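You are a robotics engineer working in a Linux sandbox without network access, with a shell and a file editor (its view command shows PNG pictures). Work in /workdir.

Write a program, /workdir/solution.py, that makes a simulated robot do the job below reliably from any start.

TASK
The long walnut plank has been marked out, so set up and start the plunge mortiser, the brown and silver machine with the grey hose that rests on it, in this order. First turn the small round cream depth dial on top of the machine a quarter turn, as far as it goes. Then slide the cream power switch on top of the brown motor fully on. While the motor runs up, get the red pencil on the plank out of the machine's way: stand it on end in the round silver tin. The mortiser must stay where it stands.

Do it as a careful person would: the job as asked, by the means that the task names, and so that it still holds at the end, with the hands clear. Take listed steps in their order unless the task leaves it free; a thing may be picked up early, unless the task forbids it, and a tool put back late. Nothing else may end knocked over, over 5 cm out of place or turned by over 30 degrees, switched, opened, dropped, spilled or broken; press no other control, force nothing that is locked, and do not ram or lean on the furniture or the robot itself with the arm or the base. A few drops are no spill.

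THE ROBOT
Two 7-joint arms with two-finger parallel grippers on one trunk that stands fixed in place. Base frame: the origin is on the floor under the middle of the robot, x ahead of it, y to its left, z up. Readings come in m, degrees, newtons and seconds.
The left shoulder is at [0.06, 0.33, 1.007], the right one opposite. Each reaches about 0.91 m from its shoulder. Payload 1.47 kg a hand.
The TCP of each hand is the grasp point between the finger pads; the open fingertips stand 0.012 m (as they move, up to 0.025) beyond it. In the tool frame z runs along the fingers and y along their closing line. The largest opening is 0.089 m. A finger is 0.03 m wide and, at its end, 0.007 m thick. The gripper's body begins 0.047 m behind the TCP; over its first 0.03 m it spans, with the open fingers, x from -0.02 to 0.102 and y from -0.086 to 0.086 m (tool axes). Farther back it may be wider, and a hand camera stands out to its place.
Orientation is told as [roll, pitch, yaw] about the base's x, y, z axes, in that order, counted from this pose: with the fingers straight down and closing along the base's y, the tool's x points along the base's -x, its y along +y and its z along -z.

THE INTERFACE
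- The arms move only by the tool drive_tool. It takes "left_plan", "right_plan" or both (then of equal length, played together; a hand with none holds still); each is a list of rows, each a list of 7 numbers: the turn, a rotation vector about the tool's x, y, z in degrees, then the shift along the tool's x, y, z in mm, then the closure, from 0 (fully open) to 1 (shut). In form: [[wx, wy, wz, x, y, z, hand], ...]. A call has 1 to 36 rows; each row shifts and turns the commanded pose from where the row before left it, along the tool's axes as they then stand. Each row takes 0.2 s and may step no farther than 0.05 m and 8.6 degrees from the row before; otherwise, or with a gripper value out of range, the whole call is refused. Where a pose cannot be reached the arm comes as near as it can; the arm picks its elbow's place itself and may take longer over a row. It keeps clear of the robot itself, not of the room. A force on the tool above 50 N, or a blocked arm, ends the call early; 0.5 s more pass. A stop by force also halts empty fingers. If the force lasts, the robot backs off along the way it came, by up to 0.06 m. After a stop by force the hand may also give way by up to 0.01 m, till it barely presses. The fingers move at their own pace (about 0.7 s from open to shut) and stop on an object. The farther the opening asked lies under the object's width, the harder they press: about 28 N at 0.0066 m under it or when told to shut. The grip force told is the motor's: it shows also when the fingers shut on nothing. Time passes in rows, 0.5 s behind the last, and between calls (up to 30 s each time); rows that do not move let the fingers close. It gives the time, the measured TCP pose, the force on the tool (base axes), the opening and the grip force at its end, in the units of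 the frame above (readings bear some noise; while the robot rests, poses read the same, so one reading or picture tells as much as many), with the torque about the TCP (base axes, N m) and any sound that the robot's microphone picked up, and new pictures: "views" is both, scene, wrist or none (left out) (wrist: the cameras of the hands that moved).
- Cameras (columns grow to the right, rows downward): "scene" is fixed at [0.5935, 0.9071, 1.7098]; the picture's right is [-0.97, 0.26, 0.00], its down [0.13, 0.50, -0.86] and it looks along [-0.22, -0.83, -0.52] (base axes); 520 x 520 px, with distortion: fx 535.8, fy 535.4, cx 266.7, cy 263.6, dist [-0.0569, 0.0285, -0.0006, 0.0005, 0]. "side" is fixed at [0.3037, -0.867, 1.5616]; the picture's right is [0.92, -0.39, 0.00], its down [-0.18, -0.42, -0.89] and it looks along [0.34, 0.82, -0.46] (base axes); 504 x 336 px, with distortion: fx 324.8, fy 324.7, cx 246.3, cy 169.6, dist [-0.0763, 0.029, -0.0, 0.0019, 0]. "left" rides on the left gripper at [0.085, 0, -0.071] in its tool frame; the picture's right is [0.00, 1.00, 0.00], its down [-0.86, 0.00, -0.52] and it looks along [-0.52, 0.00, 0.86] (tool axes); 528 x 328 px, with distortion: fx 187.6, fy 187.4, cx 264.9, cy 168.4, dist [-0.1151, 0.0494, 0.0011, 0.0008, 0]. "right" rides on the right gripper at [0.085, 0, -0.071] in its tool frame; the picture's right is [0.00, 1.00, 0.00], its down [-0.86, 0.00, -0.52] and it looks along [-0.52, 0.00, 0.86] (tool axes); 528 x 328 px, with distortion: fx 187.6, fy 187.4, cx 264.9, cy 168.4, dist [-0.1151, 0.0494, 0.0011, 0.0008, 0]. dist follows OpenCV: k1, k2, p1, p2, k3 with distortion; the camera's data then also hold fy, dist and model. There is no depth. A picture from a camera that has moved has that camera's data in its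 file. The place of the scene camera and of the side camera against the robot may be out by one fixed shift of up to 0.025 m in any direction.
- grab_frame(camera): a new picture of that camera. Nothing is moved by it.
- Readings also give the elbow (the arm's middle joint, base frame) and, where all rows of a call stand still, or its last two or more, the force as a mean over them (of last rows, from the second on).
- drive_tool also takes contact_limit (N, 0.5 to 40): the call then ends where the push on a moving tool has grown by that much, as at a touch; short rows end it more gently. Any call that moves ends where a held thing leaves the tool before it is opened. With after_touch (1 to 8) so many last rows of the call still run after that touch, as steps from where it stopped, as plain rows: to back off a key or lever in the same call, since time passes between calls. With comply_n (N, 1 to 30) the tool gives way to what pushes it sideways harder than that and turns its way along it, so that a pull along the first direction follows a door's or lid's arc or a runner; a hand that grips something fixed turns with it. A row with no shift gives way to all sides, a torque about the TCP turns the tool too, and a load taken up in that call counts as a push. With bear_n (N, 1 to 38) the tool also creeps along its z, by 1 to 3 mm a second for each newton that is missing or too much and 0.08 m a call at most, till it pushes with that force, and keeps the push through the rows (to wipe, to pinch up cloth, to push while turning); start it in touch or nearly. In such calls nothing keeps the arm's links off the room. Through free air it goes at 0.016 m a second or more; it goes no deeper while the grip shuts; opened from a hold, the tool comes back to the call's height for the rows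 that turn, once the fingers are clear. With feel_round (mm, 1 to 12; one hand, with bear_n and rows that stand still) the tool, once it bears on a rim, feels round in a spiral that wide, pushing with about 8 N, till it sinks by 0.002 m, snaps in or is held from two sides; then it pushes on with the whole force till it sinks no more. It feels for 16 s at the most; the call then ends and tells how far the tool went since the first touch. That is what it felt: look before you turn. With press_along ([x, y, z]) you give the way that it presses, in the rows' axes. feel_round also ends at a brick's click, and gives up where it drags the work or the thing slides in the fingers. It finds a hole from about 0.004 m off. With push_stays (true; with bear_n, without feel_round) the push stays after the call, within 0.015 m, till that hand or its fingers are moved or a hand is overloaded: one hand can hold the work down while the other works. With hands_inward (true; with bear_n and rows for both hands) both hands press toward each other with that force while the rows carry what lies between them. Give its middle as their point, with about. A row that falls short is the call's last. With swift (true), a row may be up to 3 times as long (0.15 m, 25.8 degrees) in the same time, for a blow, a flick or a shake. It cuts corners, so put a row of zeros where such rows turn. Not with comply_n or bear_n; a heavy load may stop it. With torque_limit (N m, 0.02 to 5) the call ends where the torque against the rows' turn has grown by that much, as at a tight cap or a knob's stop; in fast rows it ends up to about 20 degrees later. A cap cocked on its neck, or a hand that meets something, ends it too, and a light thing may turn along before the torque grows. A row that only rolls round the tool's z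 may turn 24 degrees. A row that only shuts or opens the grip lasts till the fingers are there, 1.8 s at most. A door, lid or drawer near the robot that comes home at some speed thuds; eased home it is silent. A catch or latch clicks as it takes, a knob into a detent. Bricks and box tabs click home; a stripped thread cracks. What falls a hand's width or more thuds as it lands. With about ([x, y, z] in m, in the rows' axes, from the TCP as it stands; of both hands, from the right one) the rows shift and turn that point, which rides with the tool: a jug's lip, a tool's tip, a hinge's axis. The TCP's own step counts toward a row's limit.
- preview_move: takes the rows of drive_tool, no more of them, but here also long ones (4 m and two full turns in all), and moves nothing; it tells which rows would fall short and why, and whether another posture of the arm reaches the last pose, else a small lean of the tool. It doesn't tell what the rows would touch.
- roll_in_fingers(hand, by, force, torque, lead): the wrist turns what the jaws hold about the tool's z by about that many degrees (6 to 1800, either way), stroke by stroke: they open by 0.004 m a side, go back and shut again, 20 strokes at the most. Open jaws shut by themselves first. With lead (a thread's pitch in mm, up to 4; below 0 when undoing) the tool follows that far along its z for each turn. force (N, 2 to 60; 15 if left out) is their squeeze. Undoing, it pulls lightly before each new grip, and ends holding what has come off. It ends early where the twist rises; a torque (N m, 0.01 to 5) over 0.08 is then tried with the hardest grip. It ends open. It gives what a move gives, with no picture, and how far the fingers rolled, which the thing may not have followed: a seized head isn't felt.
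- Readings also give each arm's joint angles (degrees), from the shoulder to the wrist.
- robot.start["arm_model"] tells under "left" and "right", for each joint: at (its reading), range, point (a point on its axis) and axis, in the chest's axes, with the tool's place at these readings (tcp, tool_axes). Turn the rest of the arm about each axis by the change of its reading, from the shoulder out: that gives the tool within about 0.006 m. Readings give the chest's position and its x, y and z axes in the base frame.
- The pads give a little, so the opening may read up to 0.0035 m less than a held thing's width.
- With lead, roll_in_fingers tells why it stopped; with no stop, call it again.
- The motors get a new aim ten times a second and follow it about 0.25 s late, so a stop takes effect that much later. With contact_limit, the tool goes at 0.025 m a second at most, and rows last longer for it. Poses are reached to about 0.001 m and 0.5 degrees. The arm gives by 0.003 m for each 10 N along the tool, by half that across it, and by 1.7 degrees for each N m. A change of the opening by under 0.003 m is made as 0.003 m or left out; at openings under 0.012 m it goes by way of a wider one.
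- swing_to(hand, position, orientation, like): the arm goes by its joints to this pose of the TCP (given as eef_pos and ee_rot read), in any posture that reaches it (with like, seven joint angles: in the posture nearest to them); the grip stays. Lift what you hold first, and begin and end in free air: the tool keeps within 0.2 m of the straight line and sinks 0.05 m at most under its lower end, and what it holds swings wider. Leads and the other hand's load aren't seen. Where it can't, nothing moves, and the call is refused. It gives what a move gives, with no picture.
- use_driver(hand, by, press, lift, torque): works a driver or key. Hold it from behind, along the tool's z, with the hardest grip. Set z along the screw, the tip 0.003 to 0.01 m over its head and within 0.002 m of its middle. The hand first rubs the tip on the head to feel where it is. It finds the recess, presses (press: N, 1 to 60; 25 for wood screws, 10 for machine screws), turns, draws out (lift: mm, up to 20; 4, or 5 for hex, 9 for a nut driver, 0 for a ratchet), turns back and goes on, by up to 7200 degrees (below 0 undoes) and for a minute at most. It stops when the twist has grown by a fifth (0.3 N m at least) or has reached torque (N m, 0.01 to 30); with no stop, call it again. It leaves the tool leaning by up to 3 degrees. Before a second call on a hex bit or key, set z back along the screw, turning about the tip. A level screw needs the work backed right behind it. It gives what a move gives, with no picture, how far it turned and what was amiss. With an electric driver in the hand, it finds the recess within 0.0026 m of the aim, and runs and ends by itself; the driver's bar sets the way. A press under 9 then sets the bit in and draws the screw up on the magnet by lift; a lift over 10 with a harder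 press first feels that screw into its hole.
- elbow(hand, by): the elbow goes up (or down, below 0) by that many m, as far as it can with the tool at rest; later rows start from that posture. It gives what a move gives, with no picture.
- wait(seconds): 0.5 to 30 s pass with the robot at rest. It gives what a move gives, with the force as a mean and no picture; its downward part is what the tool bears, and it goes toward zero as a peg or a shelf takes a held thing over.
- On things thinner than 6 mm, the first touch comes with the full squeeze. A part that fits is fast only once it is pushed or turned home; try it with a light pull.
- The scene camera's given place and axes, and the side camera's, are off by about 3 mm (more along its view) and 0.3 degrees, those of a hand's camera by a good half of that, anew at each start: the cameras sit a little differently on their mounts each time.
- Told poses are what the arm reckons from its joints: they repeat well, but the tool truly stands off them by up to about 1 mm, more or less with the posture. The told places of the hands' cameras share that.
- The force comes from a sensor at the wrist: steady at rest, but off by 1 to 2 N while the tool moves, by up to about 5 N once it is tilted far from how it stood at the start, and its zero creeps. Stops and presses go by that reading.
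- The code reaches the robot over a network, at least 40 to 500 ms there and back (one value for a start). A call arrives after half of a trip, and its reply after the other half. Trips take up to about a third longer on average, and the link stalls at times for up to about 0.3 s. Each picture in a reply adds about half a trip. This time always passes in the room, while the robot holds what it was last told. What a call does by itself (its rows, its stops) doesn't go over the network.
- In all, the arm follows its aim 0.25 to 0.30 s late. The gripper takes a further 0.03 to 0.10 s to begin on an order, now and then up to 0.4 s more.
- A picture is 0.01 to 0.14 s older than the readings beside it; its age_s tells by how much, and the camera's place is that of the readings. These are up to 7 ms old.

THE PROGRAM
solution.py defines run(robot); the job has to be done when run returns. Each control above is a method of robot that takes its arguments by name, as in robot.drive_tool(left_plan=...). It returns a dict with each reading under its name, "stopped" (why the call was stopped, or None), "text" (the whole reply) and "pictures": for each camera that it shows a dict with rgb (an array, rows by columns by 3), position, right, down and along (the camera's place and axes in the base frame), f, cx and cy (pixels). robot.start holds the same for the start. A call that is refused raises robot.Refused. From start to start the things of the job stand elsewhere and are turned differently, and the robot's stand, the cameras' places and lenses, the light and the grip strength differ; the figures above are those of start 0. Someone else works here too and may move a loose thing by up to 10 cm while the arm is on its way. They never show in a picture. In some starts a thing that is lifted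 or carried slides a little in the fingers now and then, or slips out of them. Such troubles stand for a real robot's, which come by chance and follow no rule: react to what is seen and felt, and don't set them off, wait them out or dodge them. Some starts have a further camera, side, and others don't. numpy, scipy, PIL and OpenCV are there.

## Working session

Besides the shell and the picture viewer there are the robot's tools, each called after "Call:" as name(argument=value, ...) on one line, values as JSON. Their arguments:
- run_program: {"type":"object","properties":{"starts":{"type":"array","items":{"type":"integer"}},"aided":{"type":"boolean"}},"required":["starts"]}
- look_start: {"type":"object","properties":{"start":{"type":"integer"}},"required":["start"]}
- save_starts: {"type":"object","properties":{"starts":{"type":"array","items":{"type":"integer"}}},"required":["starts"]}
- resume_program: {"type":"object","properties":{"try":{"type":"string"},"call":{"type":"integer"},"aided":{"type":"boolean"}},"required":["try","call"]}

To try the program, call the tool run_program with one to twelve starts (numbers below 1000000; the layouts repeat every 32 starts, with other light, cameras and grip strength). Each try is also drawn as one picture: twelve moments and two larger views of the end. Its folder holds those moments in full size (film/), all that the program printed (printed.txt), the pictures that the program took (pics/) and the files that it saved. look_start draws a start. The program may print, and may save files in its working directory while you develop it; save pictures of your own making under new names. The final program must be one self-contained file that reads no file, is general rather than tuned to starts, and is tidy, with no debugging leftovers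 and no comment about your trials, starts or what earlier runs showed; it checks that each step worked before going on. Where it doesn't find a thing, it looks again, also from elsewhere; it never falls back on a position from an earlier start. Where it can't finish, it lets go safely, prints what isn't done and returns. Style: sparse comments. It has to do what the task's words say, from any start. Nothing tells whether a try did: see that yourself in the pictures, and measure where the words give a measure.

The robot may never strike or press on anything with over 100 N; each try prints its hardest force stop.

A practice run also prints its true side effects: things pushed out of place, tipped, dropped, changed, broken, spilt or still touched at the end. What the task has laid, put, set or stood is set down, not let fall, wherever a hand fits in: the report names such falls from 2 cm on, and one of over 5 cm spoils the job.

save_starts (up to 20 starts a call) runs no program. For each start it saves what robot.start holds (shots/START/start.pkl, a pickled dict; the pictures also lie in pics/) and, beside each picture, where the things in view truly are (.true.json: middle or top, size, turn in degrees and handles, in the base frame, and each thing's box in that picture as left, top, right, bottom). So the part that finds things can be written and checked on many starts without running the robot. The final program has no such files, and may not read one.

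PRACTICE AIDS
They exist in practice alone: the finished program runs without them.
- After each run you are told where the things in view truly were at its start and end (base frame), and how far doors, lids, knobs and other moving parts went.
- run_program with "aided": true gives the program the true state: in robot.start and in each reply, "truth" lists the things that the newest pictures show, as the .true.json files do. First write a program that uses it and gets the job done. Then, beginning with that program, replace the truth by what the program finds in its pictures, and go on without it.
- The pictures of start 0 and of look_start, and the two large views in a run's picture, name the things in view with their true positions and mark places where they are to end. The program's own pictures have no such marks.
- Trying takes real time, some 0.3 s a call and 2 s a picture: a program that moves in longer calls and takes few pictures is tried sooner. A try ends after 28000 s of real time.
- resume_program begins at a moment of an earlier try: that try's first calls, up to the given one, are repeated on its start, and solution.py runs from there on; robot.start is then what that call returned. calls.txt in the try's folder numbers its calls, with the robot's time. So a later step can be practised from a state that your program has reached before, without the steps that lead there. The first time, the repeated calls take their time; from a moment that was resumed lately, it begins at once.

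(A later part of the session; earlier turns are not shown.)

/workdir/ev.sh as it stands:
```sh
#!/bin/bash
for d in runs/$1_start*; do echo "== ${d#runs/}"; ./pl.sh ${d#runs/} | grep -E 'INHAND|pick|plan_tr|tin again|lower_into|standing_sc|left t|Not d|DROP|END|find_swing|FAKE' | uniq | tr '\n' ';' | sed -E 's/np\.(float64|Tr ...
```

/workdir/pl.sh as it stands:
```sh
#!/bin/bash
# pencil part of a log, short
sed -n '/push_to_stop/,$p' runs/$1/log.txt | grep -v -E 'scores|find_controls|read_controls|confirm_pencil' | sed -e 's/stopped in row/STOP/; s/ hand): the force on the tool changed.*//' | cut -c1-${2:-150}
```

Call:
run_program(starts=[97,98,99,100,101,106], aided=true)

```text
start 97: the program ran to its end; ended at 544 s after 267 calls; force stops 0; side effects: none; picture: runs/020_start97/film.png
truly, at the start (base frame, m): depth stop dial middle [0.68, 0.185, 1.067], turned to 0.0 degrees (shut 0.0, open 90.0); mortiser power switch middle [0.634, 0.185, 1.065], slid to 0.0 (shut 0.0, open 0.014); pencil middle [0.688, -0.079, 0.953], turned 99.0 degrees; brush pot top [0.674, -0.429, 0.953], turned -175.0 degrees; steel machine stand middle [-0.302, 1.579, 0.925], turned 0.0 degrees
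truly, at the end (base frame, m): depth stop dial middle [0.68, 0.185, 1.067], turned to 90.0 degrees (shut 0.0, open 90.0); mortiser power switch middle [0.648, 0.185, 1.065], slid to 0.014 (shut 0.0, open 0.014); pencil middle [0.658, -0.432, 1.03], turned 17.0 degrees; brush pot top [0.674, -0.429, 0.953], turned -175.0 degrees; steel machine stand middle [-0.302, 1.579, 0.925], turned 0.0 degrees; brush tin middle [0.674, -0.429, 0.994], turned -175.0 degrees; mortiser grip middle [0.589, 0.185, 1.012], slid to -0.0 (shut 0.0, open 0.044); mortiser cord middle [0.552, 0.416, 0.902]; dust hose middle [0.799, 0.462, 1.496]
truly, parts that move: depth stop dial turns from 0 (shut) to 90 (open) degrees: 0 at the start, 0 to 90 on the way, 90 at the end; mortiser power switch slides from 0 (shut) to 14 (open) mm: 0 at the start, 0 to 14 on the way, 14 at the end; mortiser grip slides from 0 (shut) to 44 (open) mm: -0 at the start, -0 to -0 on the way, -0 at the end; fence lock lever turns from 0 (shut) to 70 (open) degrees: 0 at the start, 0 to 0 on the way, 0 at the end; mortiser fence turns from 0 (shut) to 45 (open) degrees: -0 at the start, -0 to -0 on the way, -0 at the end; small clamp jaw slides from -30 (shut) to 90 (open) mm: -0 at the start, -0 to -0 on the way, -0 at the end
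END t 544.3 calls 267

start 98: the program ran to its end; ended at 278 s after 127 calls; force stops 0; side effects: none; picture: runs/020_start98/film.png
truly, at the start (base frame, m): depth stop dial middle [0.63, 0.185, 1.067], turned to 0.0 degrees (shut 0.0, open 90.0); mortiser power switch middle [0.584, 0.185, 1.065], slid to 0.0 (shut 0.0, open 0.014); pencil middle [0.684, -0.199, 0.953], turned -94.0 degrees; brush pot top [0.729, -0.449, 0.953], turned 177.0 degrees; steel machine stand middle [-0.352, 1.579, 0.925], turned 0.0 degrees; mortiser grip middle [0.539, 0.185, 1.012], slid to -0.0 (shut 0.0, open 0.044)
truly, at the end (base frame, m): depth stop dial middle [0.63, 0.185, 1.067], turned to 90.0 degrees (shut 0.0, open 90.0); mortiser power switch middle [0.598, 0.185, 1.065], slid to 0.014 (shut 0.0, open 0.014); pencil middle [0.742, -0.438, 1.031], turned 33.0 degrees; brush pot top [0.729, -0.449, 0.953], turned 177.0 degrees; steel machine stand middle [-0.352, 1.579, 0.925], turned 0.0 degrees; dust hose middle [0.75, 0.46, 1.495]; mortiser grip middle [0.539, 0.185, 1.012], slid to -0.0 (shut 0.0, open 0.044); mortiser cord middle [0.502, 0.416, 0.902]
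truly, parts that move: depth stop dial turns from 0 (shut) to 90 (open) degrees: 0 at the start, 0 to 90 on the way, 90 at the end; mortiser power switch slides from 0 (shut) to 14 (open) mm: 0 at the start, 0 to 14 on the way, 14 at the end; mortiser grip slides from 0 (shut) to 44 (open) mm: -0 at the start, -0 to -0 on the way, -0 at the end; fence lock lever turns from 0 (shut) to 70 (open) degrees: 0 at the start, 0 to 0 on the way, 0 at the end; mortiser fence turns from 0 (shut) to 45 (open) degrees: -0 at the start, -0 to -0 on the way, -0 at the end; small clamp jaw slides from -30 (shut) to 90 (open) mm: -0 at the start, -0 to -0 on the way, -0 at the end
END t 277.8 calls 127

start 99: the program ran to its end; ended at 411 s after 184 calls; force stops 0; side effects: none; picture: runs/020_start99/film.png
truly, at the start (base frame, m): depth stop dial middle [0.73, 0.235, 1.067], turned to 0.0 degrees (shut 0.0, open 90.0); mortiser power switch middle [0.684, 0.235, 1.065], slid to 0.0 (shut 0.0, open 0.014); pencil middle [0.761, -0.075, 0.953], turned 71.0 degrees; brush pot top [0.732, -0.313, 0.953], turned -24.0 degrees; steel machine stand middle [-0.252, 1.629, 0.925], turned 0.0 degrees
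truly, at the end (base frame, m): depth stop dial middle [0.73, 0.235, 1.067], turned to 90.0 degrees (shut 0.0, open 90.0); mortiser power switch middle [0.698, 0.235, 1.065], slid to 0.014 (shut 0.0, open 0.014); pencil middle [0.744, -0.325, 1.03], turned 139.0 degrees; brush pot top [0.732, -0.313, 0.953], turned -24.0 degrees; steel machine stand middle [-0.252, 1.629, 0.925], turned 0.0 degrees; mortiser grip middle [0.639, 0.235, 1.012], slid to -0.0 (shut 0.0, open 0.044)
truly, parts that move: depth stop dial turns from 0 (shut) to 90 (open) degrees: 0 at the start, 0 to 90 on the way, 90 at the end; mortiser power switch slides from 0 (shut) to 14 (open) mm: 0 at the start, 0 to 14 on the way, 14 at the end; mortiser grip slides from 0 (shut) to 44 (open) mm: -0 at the start, -0 to -0 on the way, -0 at the end; fence lock lever turns from 0 (shut) to 70 (open) degrees: 0 at the start, 0 to 0 on the way, 0 at the end; mortiser fence turns from 0 (shut) to 45 (open) degrees: -0 at the start, -0 to -0 on the way, -0 at the end; small clamp jaw slides from -30 (shut) to 90 (open) mm: -0 at the start, -0 to -0 on the way, -0 at the end
END t 411.0 calls 184

start 100: the program ran to its end; ended at 390 s after 162 calls; force stops 0; side effects: none; picture: runs/020_start100/film.png
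truly, at the start (base frame, m): depth stop dial middle [0.68, 0.185, 1.067], turned to 0.0 degrees (shut 0.0, open 90.0); mortiser power switch middle [0.634, 0.185, 1.065], slid to 0.0 (shut 0.0, open 0.014); pencil middle [0.769, -0.022, 0.953], turned -75.0 degrees; brush pot top [0.784, -0.419, 0.953], turned -178.0 degrees; steel machine stand middle [-0.302, 1.579, 0.925], turned 0.0 degrees
truly, at the end (base frame, m): depth stop dial middle [0.68, 0.185, 1.067], turned to 90.0 degrees (shut 0.0, open 90.0); mortiser power switch middle [0.648, 0.185, 1.065], slid to 0.014 (shut 0.0, open 0.014); pencil middle [0.797, -0.431, 1.031], turned -42.0 degrees; brush pot top [0.784, -0.419, 0.953], turned -178.0 degrees; steel machine stand middle [-0.302, 1.579, 0.925], turned 0.0 degrees; mortiser grip middle [0.589, 0.185, 1.012], slid to -0.0 (shut 0.0, open 0.044); mortiser cord middle [0.552, 0.416, 0.902]; dust hose middle [0.799, 0.462, 1.496]
truly, parts that move: depth stop dial turns from 0 (shut) to 90 (open) degrees: 0 at the start, 0 to 90 on the way, 90 at the end; mortiser power switch slides from 0 (shut) to 14 (open) mm: 0 at the start, 0 to 14 on the way, 14 at the end; mortiser grip slides from 0 (shut) to 44 (open) mm: -0 at the start, -0 to -0 on the way, -0 at the end; fence lock lever turns from 0 (shut) to 70 (open) degrees: 0 at the start, 0 to 0 on the way, 0 at the end; mortiser fence turns from 0 (shut) to 45 (open) degrees: -0 at the start, -0 to -0 on the way, -0 at the end; small clamp jaw slides from -30 (shut) to 90 (open) mm: -0 at the start, -0 to -0 on the way, -0 at the end
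END t 389.9 calls 162

start 101: the program ran to its end; ended at 240 s after 103 calls; force stops 0; side effects: none; picture: runs/020_start101/film.png
truly, at the start (base frame, m): depth stop dial middle [0.73, 0.235, 1.067], turned to 0.0 degrees (shut 0.0, open 90.0); mortiser power switch middle [0.684, 0.235, 1.065], slid to 0.0 (shut 0.0, open 0.014); pencil middle [0.743, 0.052, 0.953], turned -135.0 degrees; brush pot top [0.846, -0.079, 0.953], turned -163.0 degrees; steel machine stand middle [-0.252, 1.629, 0.925], turned 0.0 degrees
truly, at the end (base frame, m): depth stop dial middle [0.73, 0.235, 1.067], turned to 90.0 degrees (shut 0.0, open 90.0); mortiser power switch middle [0.698, 0.235, 1.065], slid to 0.014 (shut 0.0, open 0.014); pencil middle [0.848, -0.077, 1.039], turned 165.0 degrees; brush pot top [0.846, -0.079, 0.953], turned -163.0 degrees; steel machine stand middle [-0.252, 1.629, 0.925], turned 0.0 degrees; mortiser grip middle [0.639, 0.235, 1.012], slid to -0.0 (shut 0.0, open 0.044)
truly, parts that move: depth stop dial turns from 0 (shut) to 90 (open) degrees: 0 at the start, 0 to 90 on the way, 90 at the end; mortiser power switch slides from 0 (shut) to 14 (open) mm: 0 at the start, 0 to 14 on the way, 14 at the end; mortiser grip slides from 0 (shut) to 44 (open) mm: -0 at the start, -0 to -0 on the way, -0 at the end; fence lock lever turns from 0 (shut) to 70 (open) degrees: 0 at the start, 0 to 0 on the way, 0 at the end; mortiser fence turns from 0 (shut) to 45 (open) degrees: -0 at the start, -0 to -0 on the way, -0 at the end; small clamp jaw slides from -30 (shut) to 90 (open) mm: -0 at the start, -0 to -0 on the way, -0 at the end; small clamp trigger turns from 0 (shut) to 13 (open) degrees: -0 at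 the start, -0 to -0 on the way, -0 at the end
END t 239.7 calls 103

start 106: the program ran to its end; ended at 277 s after 134 calls; force stops 0; side effects: none; picture: runs/020_start106/film.png
truly, at the start (base frame, m): depth stop dial middle [0.753, -0.138, 1.067], turned to 0.0 degrees (shut 0.0, open 90.0); mortiser power switch middle [0.721, -0.105, 1.065], slid to 0.0 (shut 0.0, open 0.014); pencil middle [0.407, -0.513, 0.953], turned 139.0 degrees; brush pot top [0.378, -0.667, 0.953], turned 127.0 degrees; steel machine stand middle [1.044, 1.542, 0.925], turned -45.0 degrees
truly, at the end (base frame, m): depth stop dial middle [0.753, -0.138, 1.067], turned to 90.0 degrees (shut 0.0, open 90.0); mortiser power switch middle [0.73, -0.115, 1.065], slid to 0.014 (shut 0.0, open 0.014); pencil middle [0.393, -0.673, 1.03], turned 8.0 degrees; brush pot top [0.376, -0.676, 0.953], turned 135.0 degrees; steel machine stand middle [1.044, 1.542, 0.925], turned -45.0 degrees; brush tin middle [0.376, -0.676, 0.994], turned 135.0 degrees
truly, parts that move: depth stop dial turns from 0 (shut) to 90 (open) degrees: 0 at the start, 0 to 90 on the way, 90 at the end; mortiser power switch slides from 0 (shut) to 14 (open) mm: 0 at the start, 0 to 14 on the way, 14 at the end; mortiser grip slides from 0 (shut) to 44 (open) mm: -0 at the start, -0 to -0 on the way, -0 at the end; fence lock lever turns from 0 (shut) to 70 (open) degrees: 0 at the start, 0 to 0 on the way, 0 at the end; mortiser fence turns from 0 (shut) to 45 (open) degrees: -0 at the start, -0 to -0 on the way, -0 at the end; small clamp trigger turns from 0 (shut) to 13 (open) degrees: -0 at the start, -0 to -0 on the way, -0 at the end; small clamp jaw slides from -30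 (shut) to 90 (open) mm: -0 at the start, -0 to -0 on the way, -0 at the end
END t 276.7 calls 134
```

```bash
cd /workdir; ./ev.sh 020 | sed 's/find_swing/sw/g; s/tin again/tin/g'; ./pl.sh 020_start106 170 | grep -B12 -A6 'TRUTH brush' | tail -40 | cut -c1-170
```

```text
== 020_start100
plan ((11.8), 'right', [0.052, 29.0, 180.0],  -8,  -24, );149 pick:False;plan ((6.0), 'right', [0.052, 35.0, 180.0],  -4,  -12, );  [-41 -1 36] model [-39 0 35];189 pick:True; FAKE swing 13.0;  [-39 -2 36] ; tin 0.95 [ 0.5 -0.7 0 ];196 sw:13.5;plan ((5.3), 'right', [0.04, 29.0, 180.0],  -4,  -12, );  [-33 0 23] ;247 pick:True; FAKE swing 13.0;  [-33 -1 22] ; tin 0.9 [ 0.8 -4.1 0 ];253 sw:14;plan ((1.0), 'right', [0.052, 22.0, 180.0],  0,  0, );  [-41 0 35] ;307 pick:False;plan ((1.9), 'right', [0.052, 15.0, 180.0],  0,  0, );  [-50 0 14] ;348 pick:True; FAKE swing 13.0;  [-50 -2 12] ; tin 0.78 [ 0.5 -4.7 -0 ];355 sw:16;  [-50 -2 13] ;359 sw:7.105e-15;  [-50 -2 12] ;  [-50 -2 13] ;  [-51 0 30] ;373 low:True;384 st:0.3643;END t 389.9 calls 162;
== 020_start101
plan ((3.1), 'right', [0.052, 22.0, 180.0],  0,  12, );  [-46 0 20] model [-48 -0 20];139 pick:True; FAKE swing 4.0;  [-46 3 22] ; tin 0.93 [-0.3 0.2 -0 ];146 sw:7;plan ((1.6), 'right', [0.052, 29.0, 180.0],  0,  0, );  [-42 -1 27] ;198 pick:True; FAKE swing 4.0;  [-44 2 27] ;  [-44 1 27] ; tin 0.88 [-0.6 0.4 0 ];208 sw:4.5;  [-43 1 28] ;212 sw:0.5;  [-42 2 28] ;  [-42 2 27] ;225 low:True;233 st:0.336;END t 239.7 calls 103;
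== 020_start106
plan ((1.6), 'right', [0.052, 22.0, 180.0],  0,  0, );  [-46 1 22] model [-48 -0 21];124 pick:True; FAKE swing 13.0;  [-46 0 20] ; tin 0.86 [-0.4 1.7 0 ];130 sw:13;plan ((1.7), 'right', [0.052, 15.0, 180.0],  0,  0, );  [-53 1 14] ;168 pick:True; FAKE swing 13.0;  [-53 -1 14] ; tin 0.72 [0.2 1.1 0 ];174 sw:12;plan ((2.1), 'right', [0.052, 29.0, 180.0],  0,  0, );207 pick:False;plan ((10.8), 'right', [0.052, 8.0, 180.0],  0,  -24, );  [-50 2 7] ;239 pick:True; FAKE swing 13.0;  [-50 1 7] ; tin 0.99 [-1.5 -7.1 -0 ];246 sw:16.5;  [-50 1 7] ;249 sw:-0.5;  [-50 2 7] ;  [-50 1 7] ;  [-55 -2 21] ;261 low:True;271 st:0.373;END t 276.7 calls 134;
== 020_start97
plan ((1.1), 'right', [0.052, 29.0, 180.0],  0,  0, );134 pick:False;plan ((3.5), 'right', [0.052, 22.0, 180.0],  -4,  -12, );  [-46 0 20] model [-47 0 22];164 pick:True; FAKE swing 10.0; LOST;  [-50 3 69] ;plan ((4.1), 'right', [0.052, 15.0, 180.0],  -4,  -12, );  [-49 1 13] ;198 pick:True; FAKE swing 10.0; LOST;  [-64 6 59] ;plan ((3.8), 'right', [0.052, 8.0, 180.0],  -4,  0, );  [-52 -2 5] ;231 pick:True; FAKE swing 10.0;  [-51 -0 6] ; tin 0.96 [-1.4 1.1 -0 ];239 sw:10.5;plan ((2.1), 'right', [0.04, 29.0, 180.0],  0,  0, );  [-32 -1 22] ;287 pick:True; FAKE swing 10.0;  [ -3 33 109] ;plan ((3.0), 'right', [0.04, 22.0, 180.0],  0,  0, );  [-37 2 16] ;326 pick:True; FAKE swing 10.0;  [-59 -47 117] ;plan ((4.5), 'right', [0.052, 35.0, 180.0],  0,  12, );  [-41 2 34] ;371 pick:True; FAKE swing 10.0;  [-41 -1 34] ; tin 0.94 [-0.5 -0.5 -0 ];379 sw:10.5;plan ((3.1), 'right', [0.052, 22.0, 180.0],  0,  0, );  [-59 -3 25] ;425 pick:True; FAKE swing 10.0;  [ -4 2 125] ;plan ((3.1), 'right', [0.052, 29.0, 180.0],  0,  0, );  [-44 2 27] ;463 pick:True; FAKE swing 10.0;  [-52 -50 115] ;plan ((6.1), 'right', [0.04, 35.0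, 180.0],  0,  -12, );  [-30 0 25] ;507 pick:True; FAKE swing 10.0;  [-29 0 26] ; tin 0.95 [-0.7 2.3 -0 ];515 sw:10;  [-29 0 25] ;518 sw:-1.5;  [-29 0 25] ;  [-29 1 25] ;  [-30 6 24] ;531 low:True;540 st:0.2863;END t 544.3 calls 267;
== 020_start98
plan ((0.9), 'right', [0.052, 22.0, 180.0],  0,  0, );  [-46 -1 20] model [-48 0 19];136 pick:True; FAKE swing 10.0;  [-45 0 20] ; tin 0.94 [ 0 -2.2 0 ];144 sw:12.5;plan ((1.1), 'right', [0.052, 29.0, 180.0],  0,  0, );  [-45 -1 27] ;188 pick:True; FAKE swing 10.0;  [-43 -0 28] ; tin 0.91 [ 0.7 -2.3 0 ];196 sw:11.5;plan ((1.3), 'right', [0.052, 15.0, 180.0],  0,  0, );  [-51 -1 13] ;240 pick:True; FAKE swing 10.0;  [-50 1 14] ; tin 0.82 [ 0.8 -1.3 0 ];247 sw:13;  [-49 -0 13] ;251 sw:-3.553e-15;  [-49 0 14] ;  [-49 0 13] ;  [-51 -2 29] ;263 low:True;273 st:0.3544;END t 277.8 calls 127;
== 020_start99
plan ((1.5), 'right', [0.052, 22.0, 180.0],  0,  0, );  [-44 -1 19] model [-48 -0 20];142 pick:True; FAKE swing 13.0; LOSTh;  [-29 4 66] ;plan ((2.2), 'right', [0.052, 29.0, 180.0],  0,  0, );  [-41 -1 27] ;186 pick:True; FAKE swing 13.0;  [-41 -0 28] ; tin 0.96 [-0.6 -2 0 ];193 sw:13.5; LOST;plan ((6.9), 'right', [0.04, 22.0, 180.0],  -4,  -12, );  [-35 -2 16] ;239 pick:True; FAKE swing 13.0;  [-35 0 17] ; tin 0.97 [-1 -2.1 0 ];246 sw:13.5;plan ((1.4), 'right', [0.052, 15.0, 180.0],  0,  0, );  [-50 -1 12] ;296 pick:True; FAKE swing 13.0;  [-43 33 40] ;plan ((2.7), 'right', [0.04, 15.0, 180.0],  0,  0, );  [-37 0 9] ;335 pick:True; FAKE swing 13.0;  [-36 27 40] ;plan ((6.0), 'right', [0.052, 8.0, 180.0],  -4,  -12, );  [-50 -1 5] ;373 pick:True; FAKE swing 13.0;  [-49 -1 6] ; tin 0.98 [-1 -2.7 0 ];379 sw:13.5;  [-49 0 6] ;383 sw:0;  [-49 0 7] ;  [-49 -0 7] ;  [-54 1 17] ;396 low:True;406 st:0.3956;END t 411.0 calls 184;
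217 find_tin -> [0.378, -0.6692, 1.0399]
217 survey -> P<[0.3368, -0.5659, 0.9539] [-0.5742, 0.8187, 0.0] 1>
plan_transfer (np.float64(10.8), 'right', [0.052, 8.0, 180.0], 'side', 0, 'swivel', -24, np.True_)
  #109 219 drive r 2 p[0.2866, -0.5145, 1.1619] q[19, -68, -20, 136, -43, 89, 46] F[-0.72, 0.09, 0.06] Tz0.04 w0.0317  
  #110 226 drive r 33 p[0.3059, -0.5191, 1.0219] q[56, -80, -44, 136, -56, 114, -80] F[-0.34, 0.03, 0.36] Tz0.0 w0.0317  
   confirm score 0.29 [14.   1.1  0. ]
  #112 229 drive r 9 p[0.3054, -0.5199, 0.9903] q[55, -84, -48, 140, -60, 112, -79] F[-0.37, 0.01, 0.44] Tz0.02 w0.0317  
  #113 232 drive r 11 p[0.3055, -0.5197, 0.9757] q[54, -85, -49, 142, -61, 110, -79] F[-0.3, -0.1, 0.7] Tz0.01 w0.0317 STOP 10 (right
   confirm score 0.46 [-14.   -0.3  -0. ]
  #115 233 drive r 2 p[0.3056, -0.5196, 0.976] q[54, -85, -49, 142, -61, 110, -79] F[-0.3, 0.3, 2.9] Tz0.0 w0.0235  
  #116 234 drive r 1 p[0.3053, -0.5192, 0.9764] q[54, -85, -49, 143, -61, 110, -79] F[0.78, 0.38, 3.01] Tz0.03 w0.0185  
   TRUTH pencil [[0.334, -0.565, 0.953], 123.0, 10]
   TRUTH brush pot [[0.378, -0.668, 0.953], 128.0]
  #117 235 drive r 1 p[0.3048, -0.5197, 0.9762] q[54, -85, -49, 142, -61, 111, -79] F[-0.24, 0.55, 3.1] Tz0.02 w0.0128  
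   TRUTH pencil [[0.311, -0.574, 0.953], 96.0, 9]
   TRUTH brush pot [[0.376, -0.676, 0.953], 135.0]
  #118 236 drive r 1 p[0.3053, -0.5197, 0.9769] q[54, -85, -49, 142, -61, 110, -79] F[0.14, 0.28, 4.0] Tz0.02 w0.0073  
   TRUTH pencil [[0.318, -0.572, 0.953], 103.0, 5]
  #119 237 drive r 2 p[0.3053, -0.5197, 0.9769] q[54, -85, -49, 142, -61, 110, -79] F[-0.04, 0.19, 4.33] Tz0.04 w0.0073  
  #120 239 drive r 5 p[0.3049, -0.5191, 0.99] q[54, -83, -48, 141, -59, 111, -80] F[-0.29, -0.1, 0.46] Tz0.01 w0.0068  
   TRUTH pencil [[0.317, -0.572, 0.966], 102.0, 9]
   INHAND centre [-50.   2.   7.] model [-52.  -0.   5.]
```

```bash
cd /workdir && ls && cat build.sh && wc -l src/*.py && cat src/a_head.py src/e_job.py
```

```text
base.py
build.sh
cam.py
data.py
dump.py
e1.py
e2.py
e3.py
e4.py
e5.py
e6.py
ev.sh
hooks.py
kin.py
low.py
mont.py
pics
pl.sh
runs
shots
solution.py
src
start0
t1.py
t10.py
t11.py
t12.py
t13.py
t14.py
t15.py
t16.py
t17.py
t18.py
t2.py
t3.py
t4.py
t5.py
t6.py
t7.py
t8.py
t9.py
tmc.py
tp.py
tv.py
tv.txt
v
#!/bin/bash
cd /workdir
cat src/a_head.py src/b_vision.py src/c_plan.py src/d_arm.py src/e_job.py > solution.py
[ "$1" = dev ] && cat hooks.py >> solution.py
python -c "import ast;ast.parse(open('solution.py').read())"
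  108 src/a_head.py
  327 src/b_vision.py
  281 src/c_plan.py
  115 src/d_arm.py
  340 src/e_job.py
 1171 total
"""Turn the mortiser's depth dial, slide its switch on, and stand the pencil in the tin."""
import itertools
from collections import Counter
from dataclasses import dataclass, replace

import cv2
import numpy as np
from scipy.spatial.transform import Rotation

UP = np.array([0.0, 0.0, 1.0])

# The hand, in tool axes (m).
TOOL_DOWN = np.diag([-1.0, 1.0, -1.0])
ACROSS_FINGERS = np.array([0.0, 1.0, 0.0])
FULL_OPENING = 0.0888
TIP = 0.0247
PICK_OPENING = 0.032
FINGER_HALF_WIDTH = 0.015
FINGER_THICKNESS = 0.007
CAMERA_AT = np.array([0.085, 0.0, -0.071])
CAMERA_SLANT = 31.0
UPPER_ARM = 0.298
FOREARM = 0.351
FOREARM_KINK = 12.7
FLANGE_LENGTH = 0.247
WRIST_OFFSET = 0.076
ARM_STRETCH = 0.638

# The things (m). The mortiser's frame: origin on top of the dial's bar, x the way the switch slides.
SEARCH_HEIGHT = 1.075
DIAL_ABOVE_PLANK = 0.127
BAR_HEIGHT = 0.0105
SWITCH_BEHIND_DIAL = 0.046
SWITCH_TRAVEL = 0.014
RIDGE_AHEAD = 0.004
PLATE_BELOW_BAR = 0.010
SWITCH_BELOW_BAR = 0.007
PLANK_MIDDLE = 0.046
PLANK_HALF_WIDTH = 0.098
PLANK_THICKNESS = 0.049
PENCIL_LENGTH = 0.172
PENCIL_RADIUS = 0.004
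FERRULE = (-0.076, -0.062)
PAINT_END = 0.074
TIN_RADIUS = 0.029
TIN_HEIGHT = 0.090
TIN_FLOOR = 0.004


class Failed(Exception):
    pass


# ---------------------------------------------------------------- geometry

def unit(v):
    return np.asarray(v, float) / np.linalg.norm(v)


def heading(degrees):
    a = np.radians(degrees)
    return np.stack([np.cos(a), np.sin(a), np.zeros_like(a)], -1)


def bearing(v):
    v = np.asarray(v)
    return np.degrees(np.arctan2(v[..., 1], v[..., 0]))


def wrap(degrees, period=360.0):
    return (degrees + period / 2) % period - period / 2


def turn(axis, degrees):
    """Rotation matrices about one axis or many, by one angle or many."""
    vectors = axis * np.asarray(degrees, float)[..., None]
    matrices = Rotation.from_rotvec(vectors.reshape(-1, 3), degrees=True).as_matrix()
    return matrices.reshape(*vectors.shape, 3)


def rotation_between(a, b):
    """Rotation vector (degrees, in a's axes) from orientation a to b."""
    return Rotation.from_matrix(a.T @ b).as_rotvec(degrees=True)


def tool_axes(yaw, tilt=0.0, toward=None):
    """Fingers down with the camera's side at `yaw`, then tilted to point toward the bearing `toward`."""
    toward = yaw if toward is None else toward
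    return turn(heading(toward - 90), tilt) @ turn(UP, yaw + 180) @ TOOL_DOWN


def finger_drop(axes, opening):
    """How far the lowest finger corner lies under the point midway between the fingertips."""
    return abs(axes[..., 2, 0]) * FINGER_HALF_WIDTH + abs(axes[..., 2, 1]) * (opening / 2 + FINGER_THICKNESS)


@dataclass
class Frame:
    origin: np.ndarray
    yaw: float

    def to_base(self, points):
        return np.asarray(points, float) @ turn(UP, self.yaw).T + self.origin

    def to_local(self, points):
        return (np.asarray(points, float) - self.origin) @ turn(UP, self.yaw)


# ---------------------------------------------------------------- the job

class Job:
    def __init__(self, robot):
        self.robot = robot
        self.arms = [Arm(robot, "left"), Arm(robot, "right")]
        self.arm = None
        self.bench = Bench(Frame(np.array([0.7, 0.0, SEARCH_HEIGHT]), 0.0))
        self.held = None
        self.fresh_grips = 0
        self.bar_at_start = self.slider_off = None

    def use(self, arm):
        """Make this the working arm, with the other one out of its way."""
        if self.arm not in (None, arm):
            self.arm.travel(self.bench, *self.arm.rest_pose())
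        for each in self.arms:
            each.unfold()
        self.arm = arm
        return arm

    def nearest(self, point):
        return min(self.arms, key=lambda arm: np.linalg.norm(point - arm.shoulder))

    # The mortiser

    def mortiser_guesses(self):
        for camera in ("scene", "side"):
            if camera in self.robot.start["pictures"]:
                yield from find_mortiser(View(self.robot.start["pictures"][camera]))
        for spot in ((0.62, 0.2), (0.62, -0.15), (0.5, -0.5), (0.5, 0.55)):
            point = np.array([*spot, SEARCH_HEIGHT])
            arm = self.use(self.nearest(point))
            yield from find_mortiser(arm.look_down(self.bench, point, 0.32, bearing(point - arm.shoulder)))

    def locate_mortiser(self):
        for guess in self.mortiser_guesses():
            # The dial is turned best by an arm that reaches along the machine.
            arm = self.use(min(self.arms, key=lambda a: np.linalg.norm(guess.origin - a.shoulder)
                               + 0.0005 * abs(wrap(bearing(guess.origin - a.shoulder) - guess.yaw))))
            self.bench = Bench(guess)
            closer = find_mortiser(arm.look_down(self.bench, guess.origin, 0.25, guess.yaw))
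            if closer and self.measure_mortiser(closer[0]):
                return
        raise Failed("the mortiser was not found")

    def measure_mortiser(self, machine):
        """Pictures with the hand rolled three ways give the controls' place and the camera's own offset."""
        arm, sightings = self.arm, []
        self.bench = Bench(machine)
        middle = machine.to_base([-0.015, 0, 0])
        for roll in (-45, 45, 0):
            view = arm.look_down(self.bench, middle, 0.17, bearing(middle - arm.shoulder) + roll)
            controls = find_controls(view, machine)
            if controls:
                sightings.append((arm.measured[1], controls))
        if len(sightings) < 2:
            return False
        self.bench.machine = fit_mortiser(sightings, machine.origin[2])[0]
        self.bench.machine, offset, self.slider_off = fit_mortiser(sightings, self.feel_height())
        arm.camera_offset = arm.camera_offset + offset
        self.bar_at_start = self.bench.machine.yaw + wrap(sightings[-1][1].bar_yaw - self.bench.machine.yaw, 180)
        return True

    def feel_height(self):
        """The height of the dial's bar, by a touch with shut fingers."""
        arm, machine = self.arm, self.bench.machine
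        axes = self.fork_axes(machine.origin, machine.yaw)
        self.come_down(machine.origin, axes, 0.0, 0.018)
        if not arm.touch(-0.045 * UP):
            raise Failed("the dial was not felt")
        height = arm.tip[2] - 0.014 * abs(axes[2, 0]) - 0.004 * abs(axes[2, 1])
        self.lift_fork()
        return height

    def read_controls(self):
        """How far the dial is turned (degrees) and the switch is slid (m)."""
        machine = self.bench.machine
        for height, roll in ((0.17, 0), (0.2, 30), (0.2, -30)):
            view = self.arm.look_down(self.bench, machine.to_base([-0.015, 0, 0]), height, machine.yaw + roll)
            controls = find_controls(view, machine)
            if controls:
                switch = view.on_level(controls.switch, machine.origin[2] - SWITCH_BELOW_BAR)
                return (45 + wrap(controls.bar_yaw - machine.yaw - 45, 180),
                        self.slider_off - (controls.dial - switch) @ heading(machine.yaw))
        raise Failed("the mortiser's controls are not in sight")

    def fork_axes(self, point, yaw):
        return within_reach(self.arm.shoulder, point + 0.008 * UP, tool_axes(yaw))

    def come_down(self, point, axes, opening, above):
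        arm = self.arm
        arm.travel(self.bench, point + 0.03 * UP, axes)
        arm.grip(opening)
        arm.follow([(point + above * UP, within_reach(arm.shoulder, point + above * UP, axes))], step=0.008)

    def lower_fork(self, point, axes, opening, floor):
        """Bring the fingers down astride a bar until they feel what it stands on; tells whether they did."""
        arm = self.arm
        self.come_down(point, axes, opening, 0.003 + finger_drop(axes, opening))
        felt = arm.touch((floor - 0.008 - arm.tip[2]) * UP)
        depth = arm.tip[2]
        arm.follow([(np.array([*point[:2], depth + 0.0012]), axes)])
        return felt and depth < floor + 0.006

    def lift_fork(self):
        arm = self.arm
        tip = arm.tip + 0.02 * UP
        arm.follow([(tip, within_reach(arm.shoulder, tip, arm.axes))], step=0.005, rest=0)

    def turn_dial(self):
        arm, machine = self.arm, self.bench.machine
        turned = self.bar_at_start - machine.yaw
        for opening in (0.014, 0.015, 0.013):
            axes = self.fork_axes(machine.origin, machine.yaw + turned)
            floor = machine.origin[2] - BAR_HEIGHT + 0.015 * np.linalg.norm(axes[:2, 2])
            at_stop = self.lower_fork(machine.origin, axes, opening, floor) and self.twist_to_stop(turned)
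            self.lift_fork()
            turned, _ = self.read_controls()
            if turned > (86 if at_stop else 88.5):
                return
        raise Failed(f"the dial stands at {turned:.0f} degrees")

    def twist_to_stop(self, turned):
        """Roll the fingers on until the dial clicks home or resists; tells whether it did."""
        arm, tip, axes = self.arm, self.arm.tip, self.arm.axes
        force, torque, arm.clicked = arm.force, arm.torque, False

        def roll_to(angle):
            pose = tip, axes @ turn(UP, turned - angle)
            return arm.follow([pose], angle=4.0, contact_limit=7.0, torque_limit=0.3)

        for angle in [a for a in (45, 80, 85, *np.arange(88, 121, 2)) if a > turned]:
            home = arm.clicked
            stopped = roll_to(angle)
            resists = np.linalg.norm((arm.force - force)[:2]) > 3.2 or torque[2] - arm.torque[2] > 0.045
            if angle > 85 and (home or resists) or stopped:
                break
        roll_to(angle - 8)
        return angle > 85 and (arm.clicked or resists)

    def slide_switch(self):
        arm, machine, slid = self.arm, self.bench.machine, 0.0
        forward = heading(machine.yaw)
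        for opening in (0.016, 0.018, 0.016):
            ridge = machine.to_base([slid + RIDGE_AHEAD - SWITCH_BEHIND_DIAL, 0, -0.003])
            yaw = machine.yaw + 90 * np.sign(wrap(bearing(ridge - arm.shoulder) - machine.yaw))
            axes = self.fork_axes(ridge + (SWITCH_TRAVEL - slid) * forward, yaw)
            floor = machine.origin[2] - PLATE_BELOW_BAR + finger_drop(axes, opening)
            at_stop = self.lower_fork(ridge, axes, opening, floor) and self.push_to_stop(forward, SWITCH_TRAVEL - slid)
            self.lift_fork()
            turned, slid = self.read_controls()
            if turned < 86:
                raise Failed("the dial has turned back")
            if slid > SWITCH_TRAVEL - (0.002 if at_stop else 0.0007):
                return
        raise Failed(f"the switch is slid by {1000 * slid:.0f} mm only")

    def push_to_stop(self, forward, distance):
        """Push on until the switch clicks home or resists; tells whether it did."""
        arm, tip, force, arm.clicked = self.arm, self.arm.tip, self.arm.force, False
        for reach in np.arange(distance, distance + 0.0105, 0.001):
            home = arm.clicked
            stopped = arm.follow([(tip + reach * forward, arm.axes)], step=0.001, contact_limit=7.0)
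            resists = (force - arm.force) @ forward > 4.0
            if home or resists or stopped:
                break
        arm.shift(-0.004 * forward, step=0.001, rest=0)
        return arm.clicked or resists

    # The pencil

    def look_at_plank(self, point, height):
        machine = self.bench.machine
        spot = point - 0.035 * heading(machine.yaw)
        spot[2] = self.bench.plank
        return self.arm.look_down(self.bench, spot, height, machine.yaw)

    def survey(self):
        """Look along the plank from one place after another; gives the pencil and notes the tin."""
        machine, pencil, tin = self.bench.machine, None, None
        for aside, y in itertools.product((0.0, -0.09), (-0.36, -0.52, -0.22, -0.68, 0.25)):
            spot = machine.to_base([PLANK_MIDDLE + aside, y, 0])
            self.use(self.nearest(spot))
            views = [self.look_at_plank(spot, 0.40)]
            glimpse = None if pencil else find_pencil(views[0], machine)
            if glimpse:
                views.append(self.look_at_plank(glimpse.middle, 0.31))
                pencil = confirm_pencil(views[1], glimpse, 0.04)
            for view in views:
                tin = find_tin(view, machine) if tin is None else tin
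            if pencil and tin is not None:
                self.bench.tin = tin
                return pencil
        raise Failed(f"the {'tin' if pencil else 'pencil'} was not found")

    def stow_pencil(self):
        failures = Counter()
        for _ in range(10):
            pencil = self.survey()
            plan = plan_transfer(self.bench, self.arms, pencil, failures)
            if plan is None:
                raise Failed("the pencil lies out of reach")
            failures[plan.arm.side, plan.grasp.kind] += 1
            self.use(plan.arm)
            try:
                ready = self.pick(pencil, plan.grasp) and plan.direct and self.bring_to_tin()
                released = ready and self.lower_into_tin()
            except Failed:
                released = False
            self.put_down()
            if released and self.stands():
                return
        raise Failed("the pencil did not stay in the hand or the tin")

    def pick(self, pencil, grasp):
        """Take the pencil; tells whether it is in the hand."""
        arm = self.arm
        arm.grip(PICK_OPENING)
        arm.travel(self.bench, grasp.tip + 0.04 * UP, grasp.axes)
        seen = confirm_pencil(arm.picture(), pencil, 0.02)
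        if seen is None:
            return False
        across = np.cross(UP, seen.along)
        tip = grasp.tip + across * (across @ (seen.middle - grasp.tip))
        arm.follow([(tip + 0.03 * UP, grasp.axes), (tip + 0.014 * UP, grasp.axes)], step=0.005, contact_limit=6.0)
        if arm.tip[2] < tip[2] + 0.016:
            arm.touch(-0.022 * UP, 2.5)
        sunk = tip[2] - arm.measured[0][2]
        if sunk < -0.006 or confirm_pencil(arm.picture(), seen, 0.03) is None:
            arm.shift(0.02 * UP)
            return False
        self.pinch()
        if arm.holds_pencil():
            self.held = replace(grasp, hold=Hold(grasp.hold.end + sunk * grasp.axes[2], grasp.hold.along))
            arm.shift(0.015 * UP, step=0.005)
        return arm.holds_pencil()

    def pinch(self):
        """Shut the fingers by stages, so that a slanted pair can follow the wood down as it closes."""
        arm = self.arm
        base = arm.tip - (finger_drop(arm.axes, arm.opening) + 0.0006) * UP
        for opening in (0.024, 0.018, 0.013, 0.0):
            arm.opening = opening
            arm.follow([(base + finger_drop(arm.axes, max(opening - 0.005, 0.008)) * UP, arm.axes)], rest=1)
        arm.follow([], rest=2)

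    def bring_to_tin(self):
        """Carry the pencil low to the tin and make sure of both; tells whether they are ready."""
        arm, bench, hold = self.arm, self.bench, self.held.hold
        for _ in range(3):
            way_in = insertion(bench, arm.shoulder, hold)
            stop = beside_tin(bench, arm.shoulder, (arm.tip, arm.axes), way_in, hold)
            arm.travel(bench, stop, way_in.axes, hold)
            if not arm.holds_pencil():
                return False
            view = arm.picture()
            score, tin = fit_tin(view, bench.tin, 0.01)
            if score > 0.4:
                bench.tin = tin
                return self.correct_hold(view)
            tin = find_tin(view, bench.machine)
            if tin is None:
                return False
            bench.tin = tin
        return False

    def correct_hold(self, view):
        """Allow for a slide in the fingers; False where the pencil is better taken afresh."""
        swing = find_swing(view, *self.arm.measured, self.held.hold)
        if (swing is None or abs(swing) > 6) and self.fresh_grips < 2:
            self.fresh_grips += 1
            return False
        self.held.hold = self.held.hold.swung(swing or 0.0)
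        return True

    def lower_into_tin(self):
        """Tells whether the pencil has left the hand; if it swings or meets the rim, it is kept."""
        arm, hold = self.arm, self.held.hold
        way_in = insertion(self.bench, arm.shoulder, hold)
        if np.isinf(way_in.cost):
            return False
        above = way_in.tip - 0.11 * way_in.down
        arm.travel(self.bench, above, way_in.axes, hold, land=True)
        if arm.holds_pencil() and abs(find_swing(arm.picture(), *arm.measured, hold) or 0.0) > 6:
            return False
        if arm.holds_pencil() and not arm.touch(0.09 * way_in.down, 3.0, 0.005):
            arm.touch(0.04 * way_in.down, 2.5)
        if arm.holds_pencil() and (way_in.tip - arm.tip) @ way_in.down > 0.04:
            arm.follow([(above, way_in.axes)], step=0.01)
            return False
        arm.grip(0.024)
        self.held = None
        back = arm.tip - 0.08 * arm.axes[:, 2]
        arm.follow([(back, arm.axes), (back + 0.04 * UP, arm.axes)], step=0.01)
        return True

    def put_down(self):
        """Lay the pencil on the plank if it is still in the hand."""
        arm, held, self.held = self.arm, self.held, None
        if held and arm.holds_pencil():
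            pose = resting_pose(self.bench, self.arms, arm.shoulder, held) or (held.tip, held.axes)
            arm.travel(self.bench, pose[0] + 0.015 * UP, pose[1], held.hold, land=True)
            arm.touch(-0.025 * UP, 2.5)
        if arm.opening == 0:
            arm.grip(0.02)
            arm.shift(0.02 * UP, step=0.01)

    def stands(self):
        views = []
        for aside in ((0, 0.13), (0, -0.13), (-0.1, 0), (0.06, 0.06)):
            spot = self.bench.tin + turn(UP, self.bench.machine.yaw)[:, :2] @ aside
            views.append(self.look_at_plank(spot, 0.40))
            if len(views) > 1 and standing_score(views, self.bench.tin) > 0.1:
                return True
        return False

    def finish(self):
        """Empty hands, clear of everything."""
        if self.arm:
            self.put_down()
            self.arm.travel(self.bench, *self.arm.rest_pose())


def run(robot):
    job = Job(robot)
    steps = [("turning the depth dial", job.turn_dial),
             ("sliding the power switch on", job.slide_switch),
             ("standing the pencil in the tin", job.stow_pencil)]
    try:
        job.locate_mortiser()
        while steps:
            steps[0][1]()
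            steps.pop(0)
    except (Failed, robot.Refused) as error:
        print(f"Not done: {', '.join(name for name, _ in steps)} ({error}).")
    try:
        job.finish()
    except (Failed, robot.Refused) as error:
        print(f"Not done: drawing the hands back ({error}).")
```

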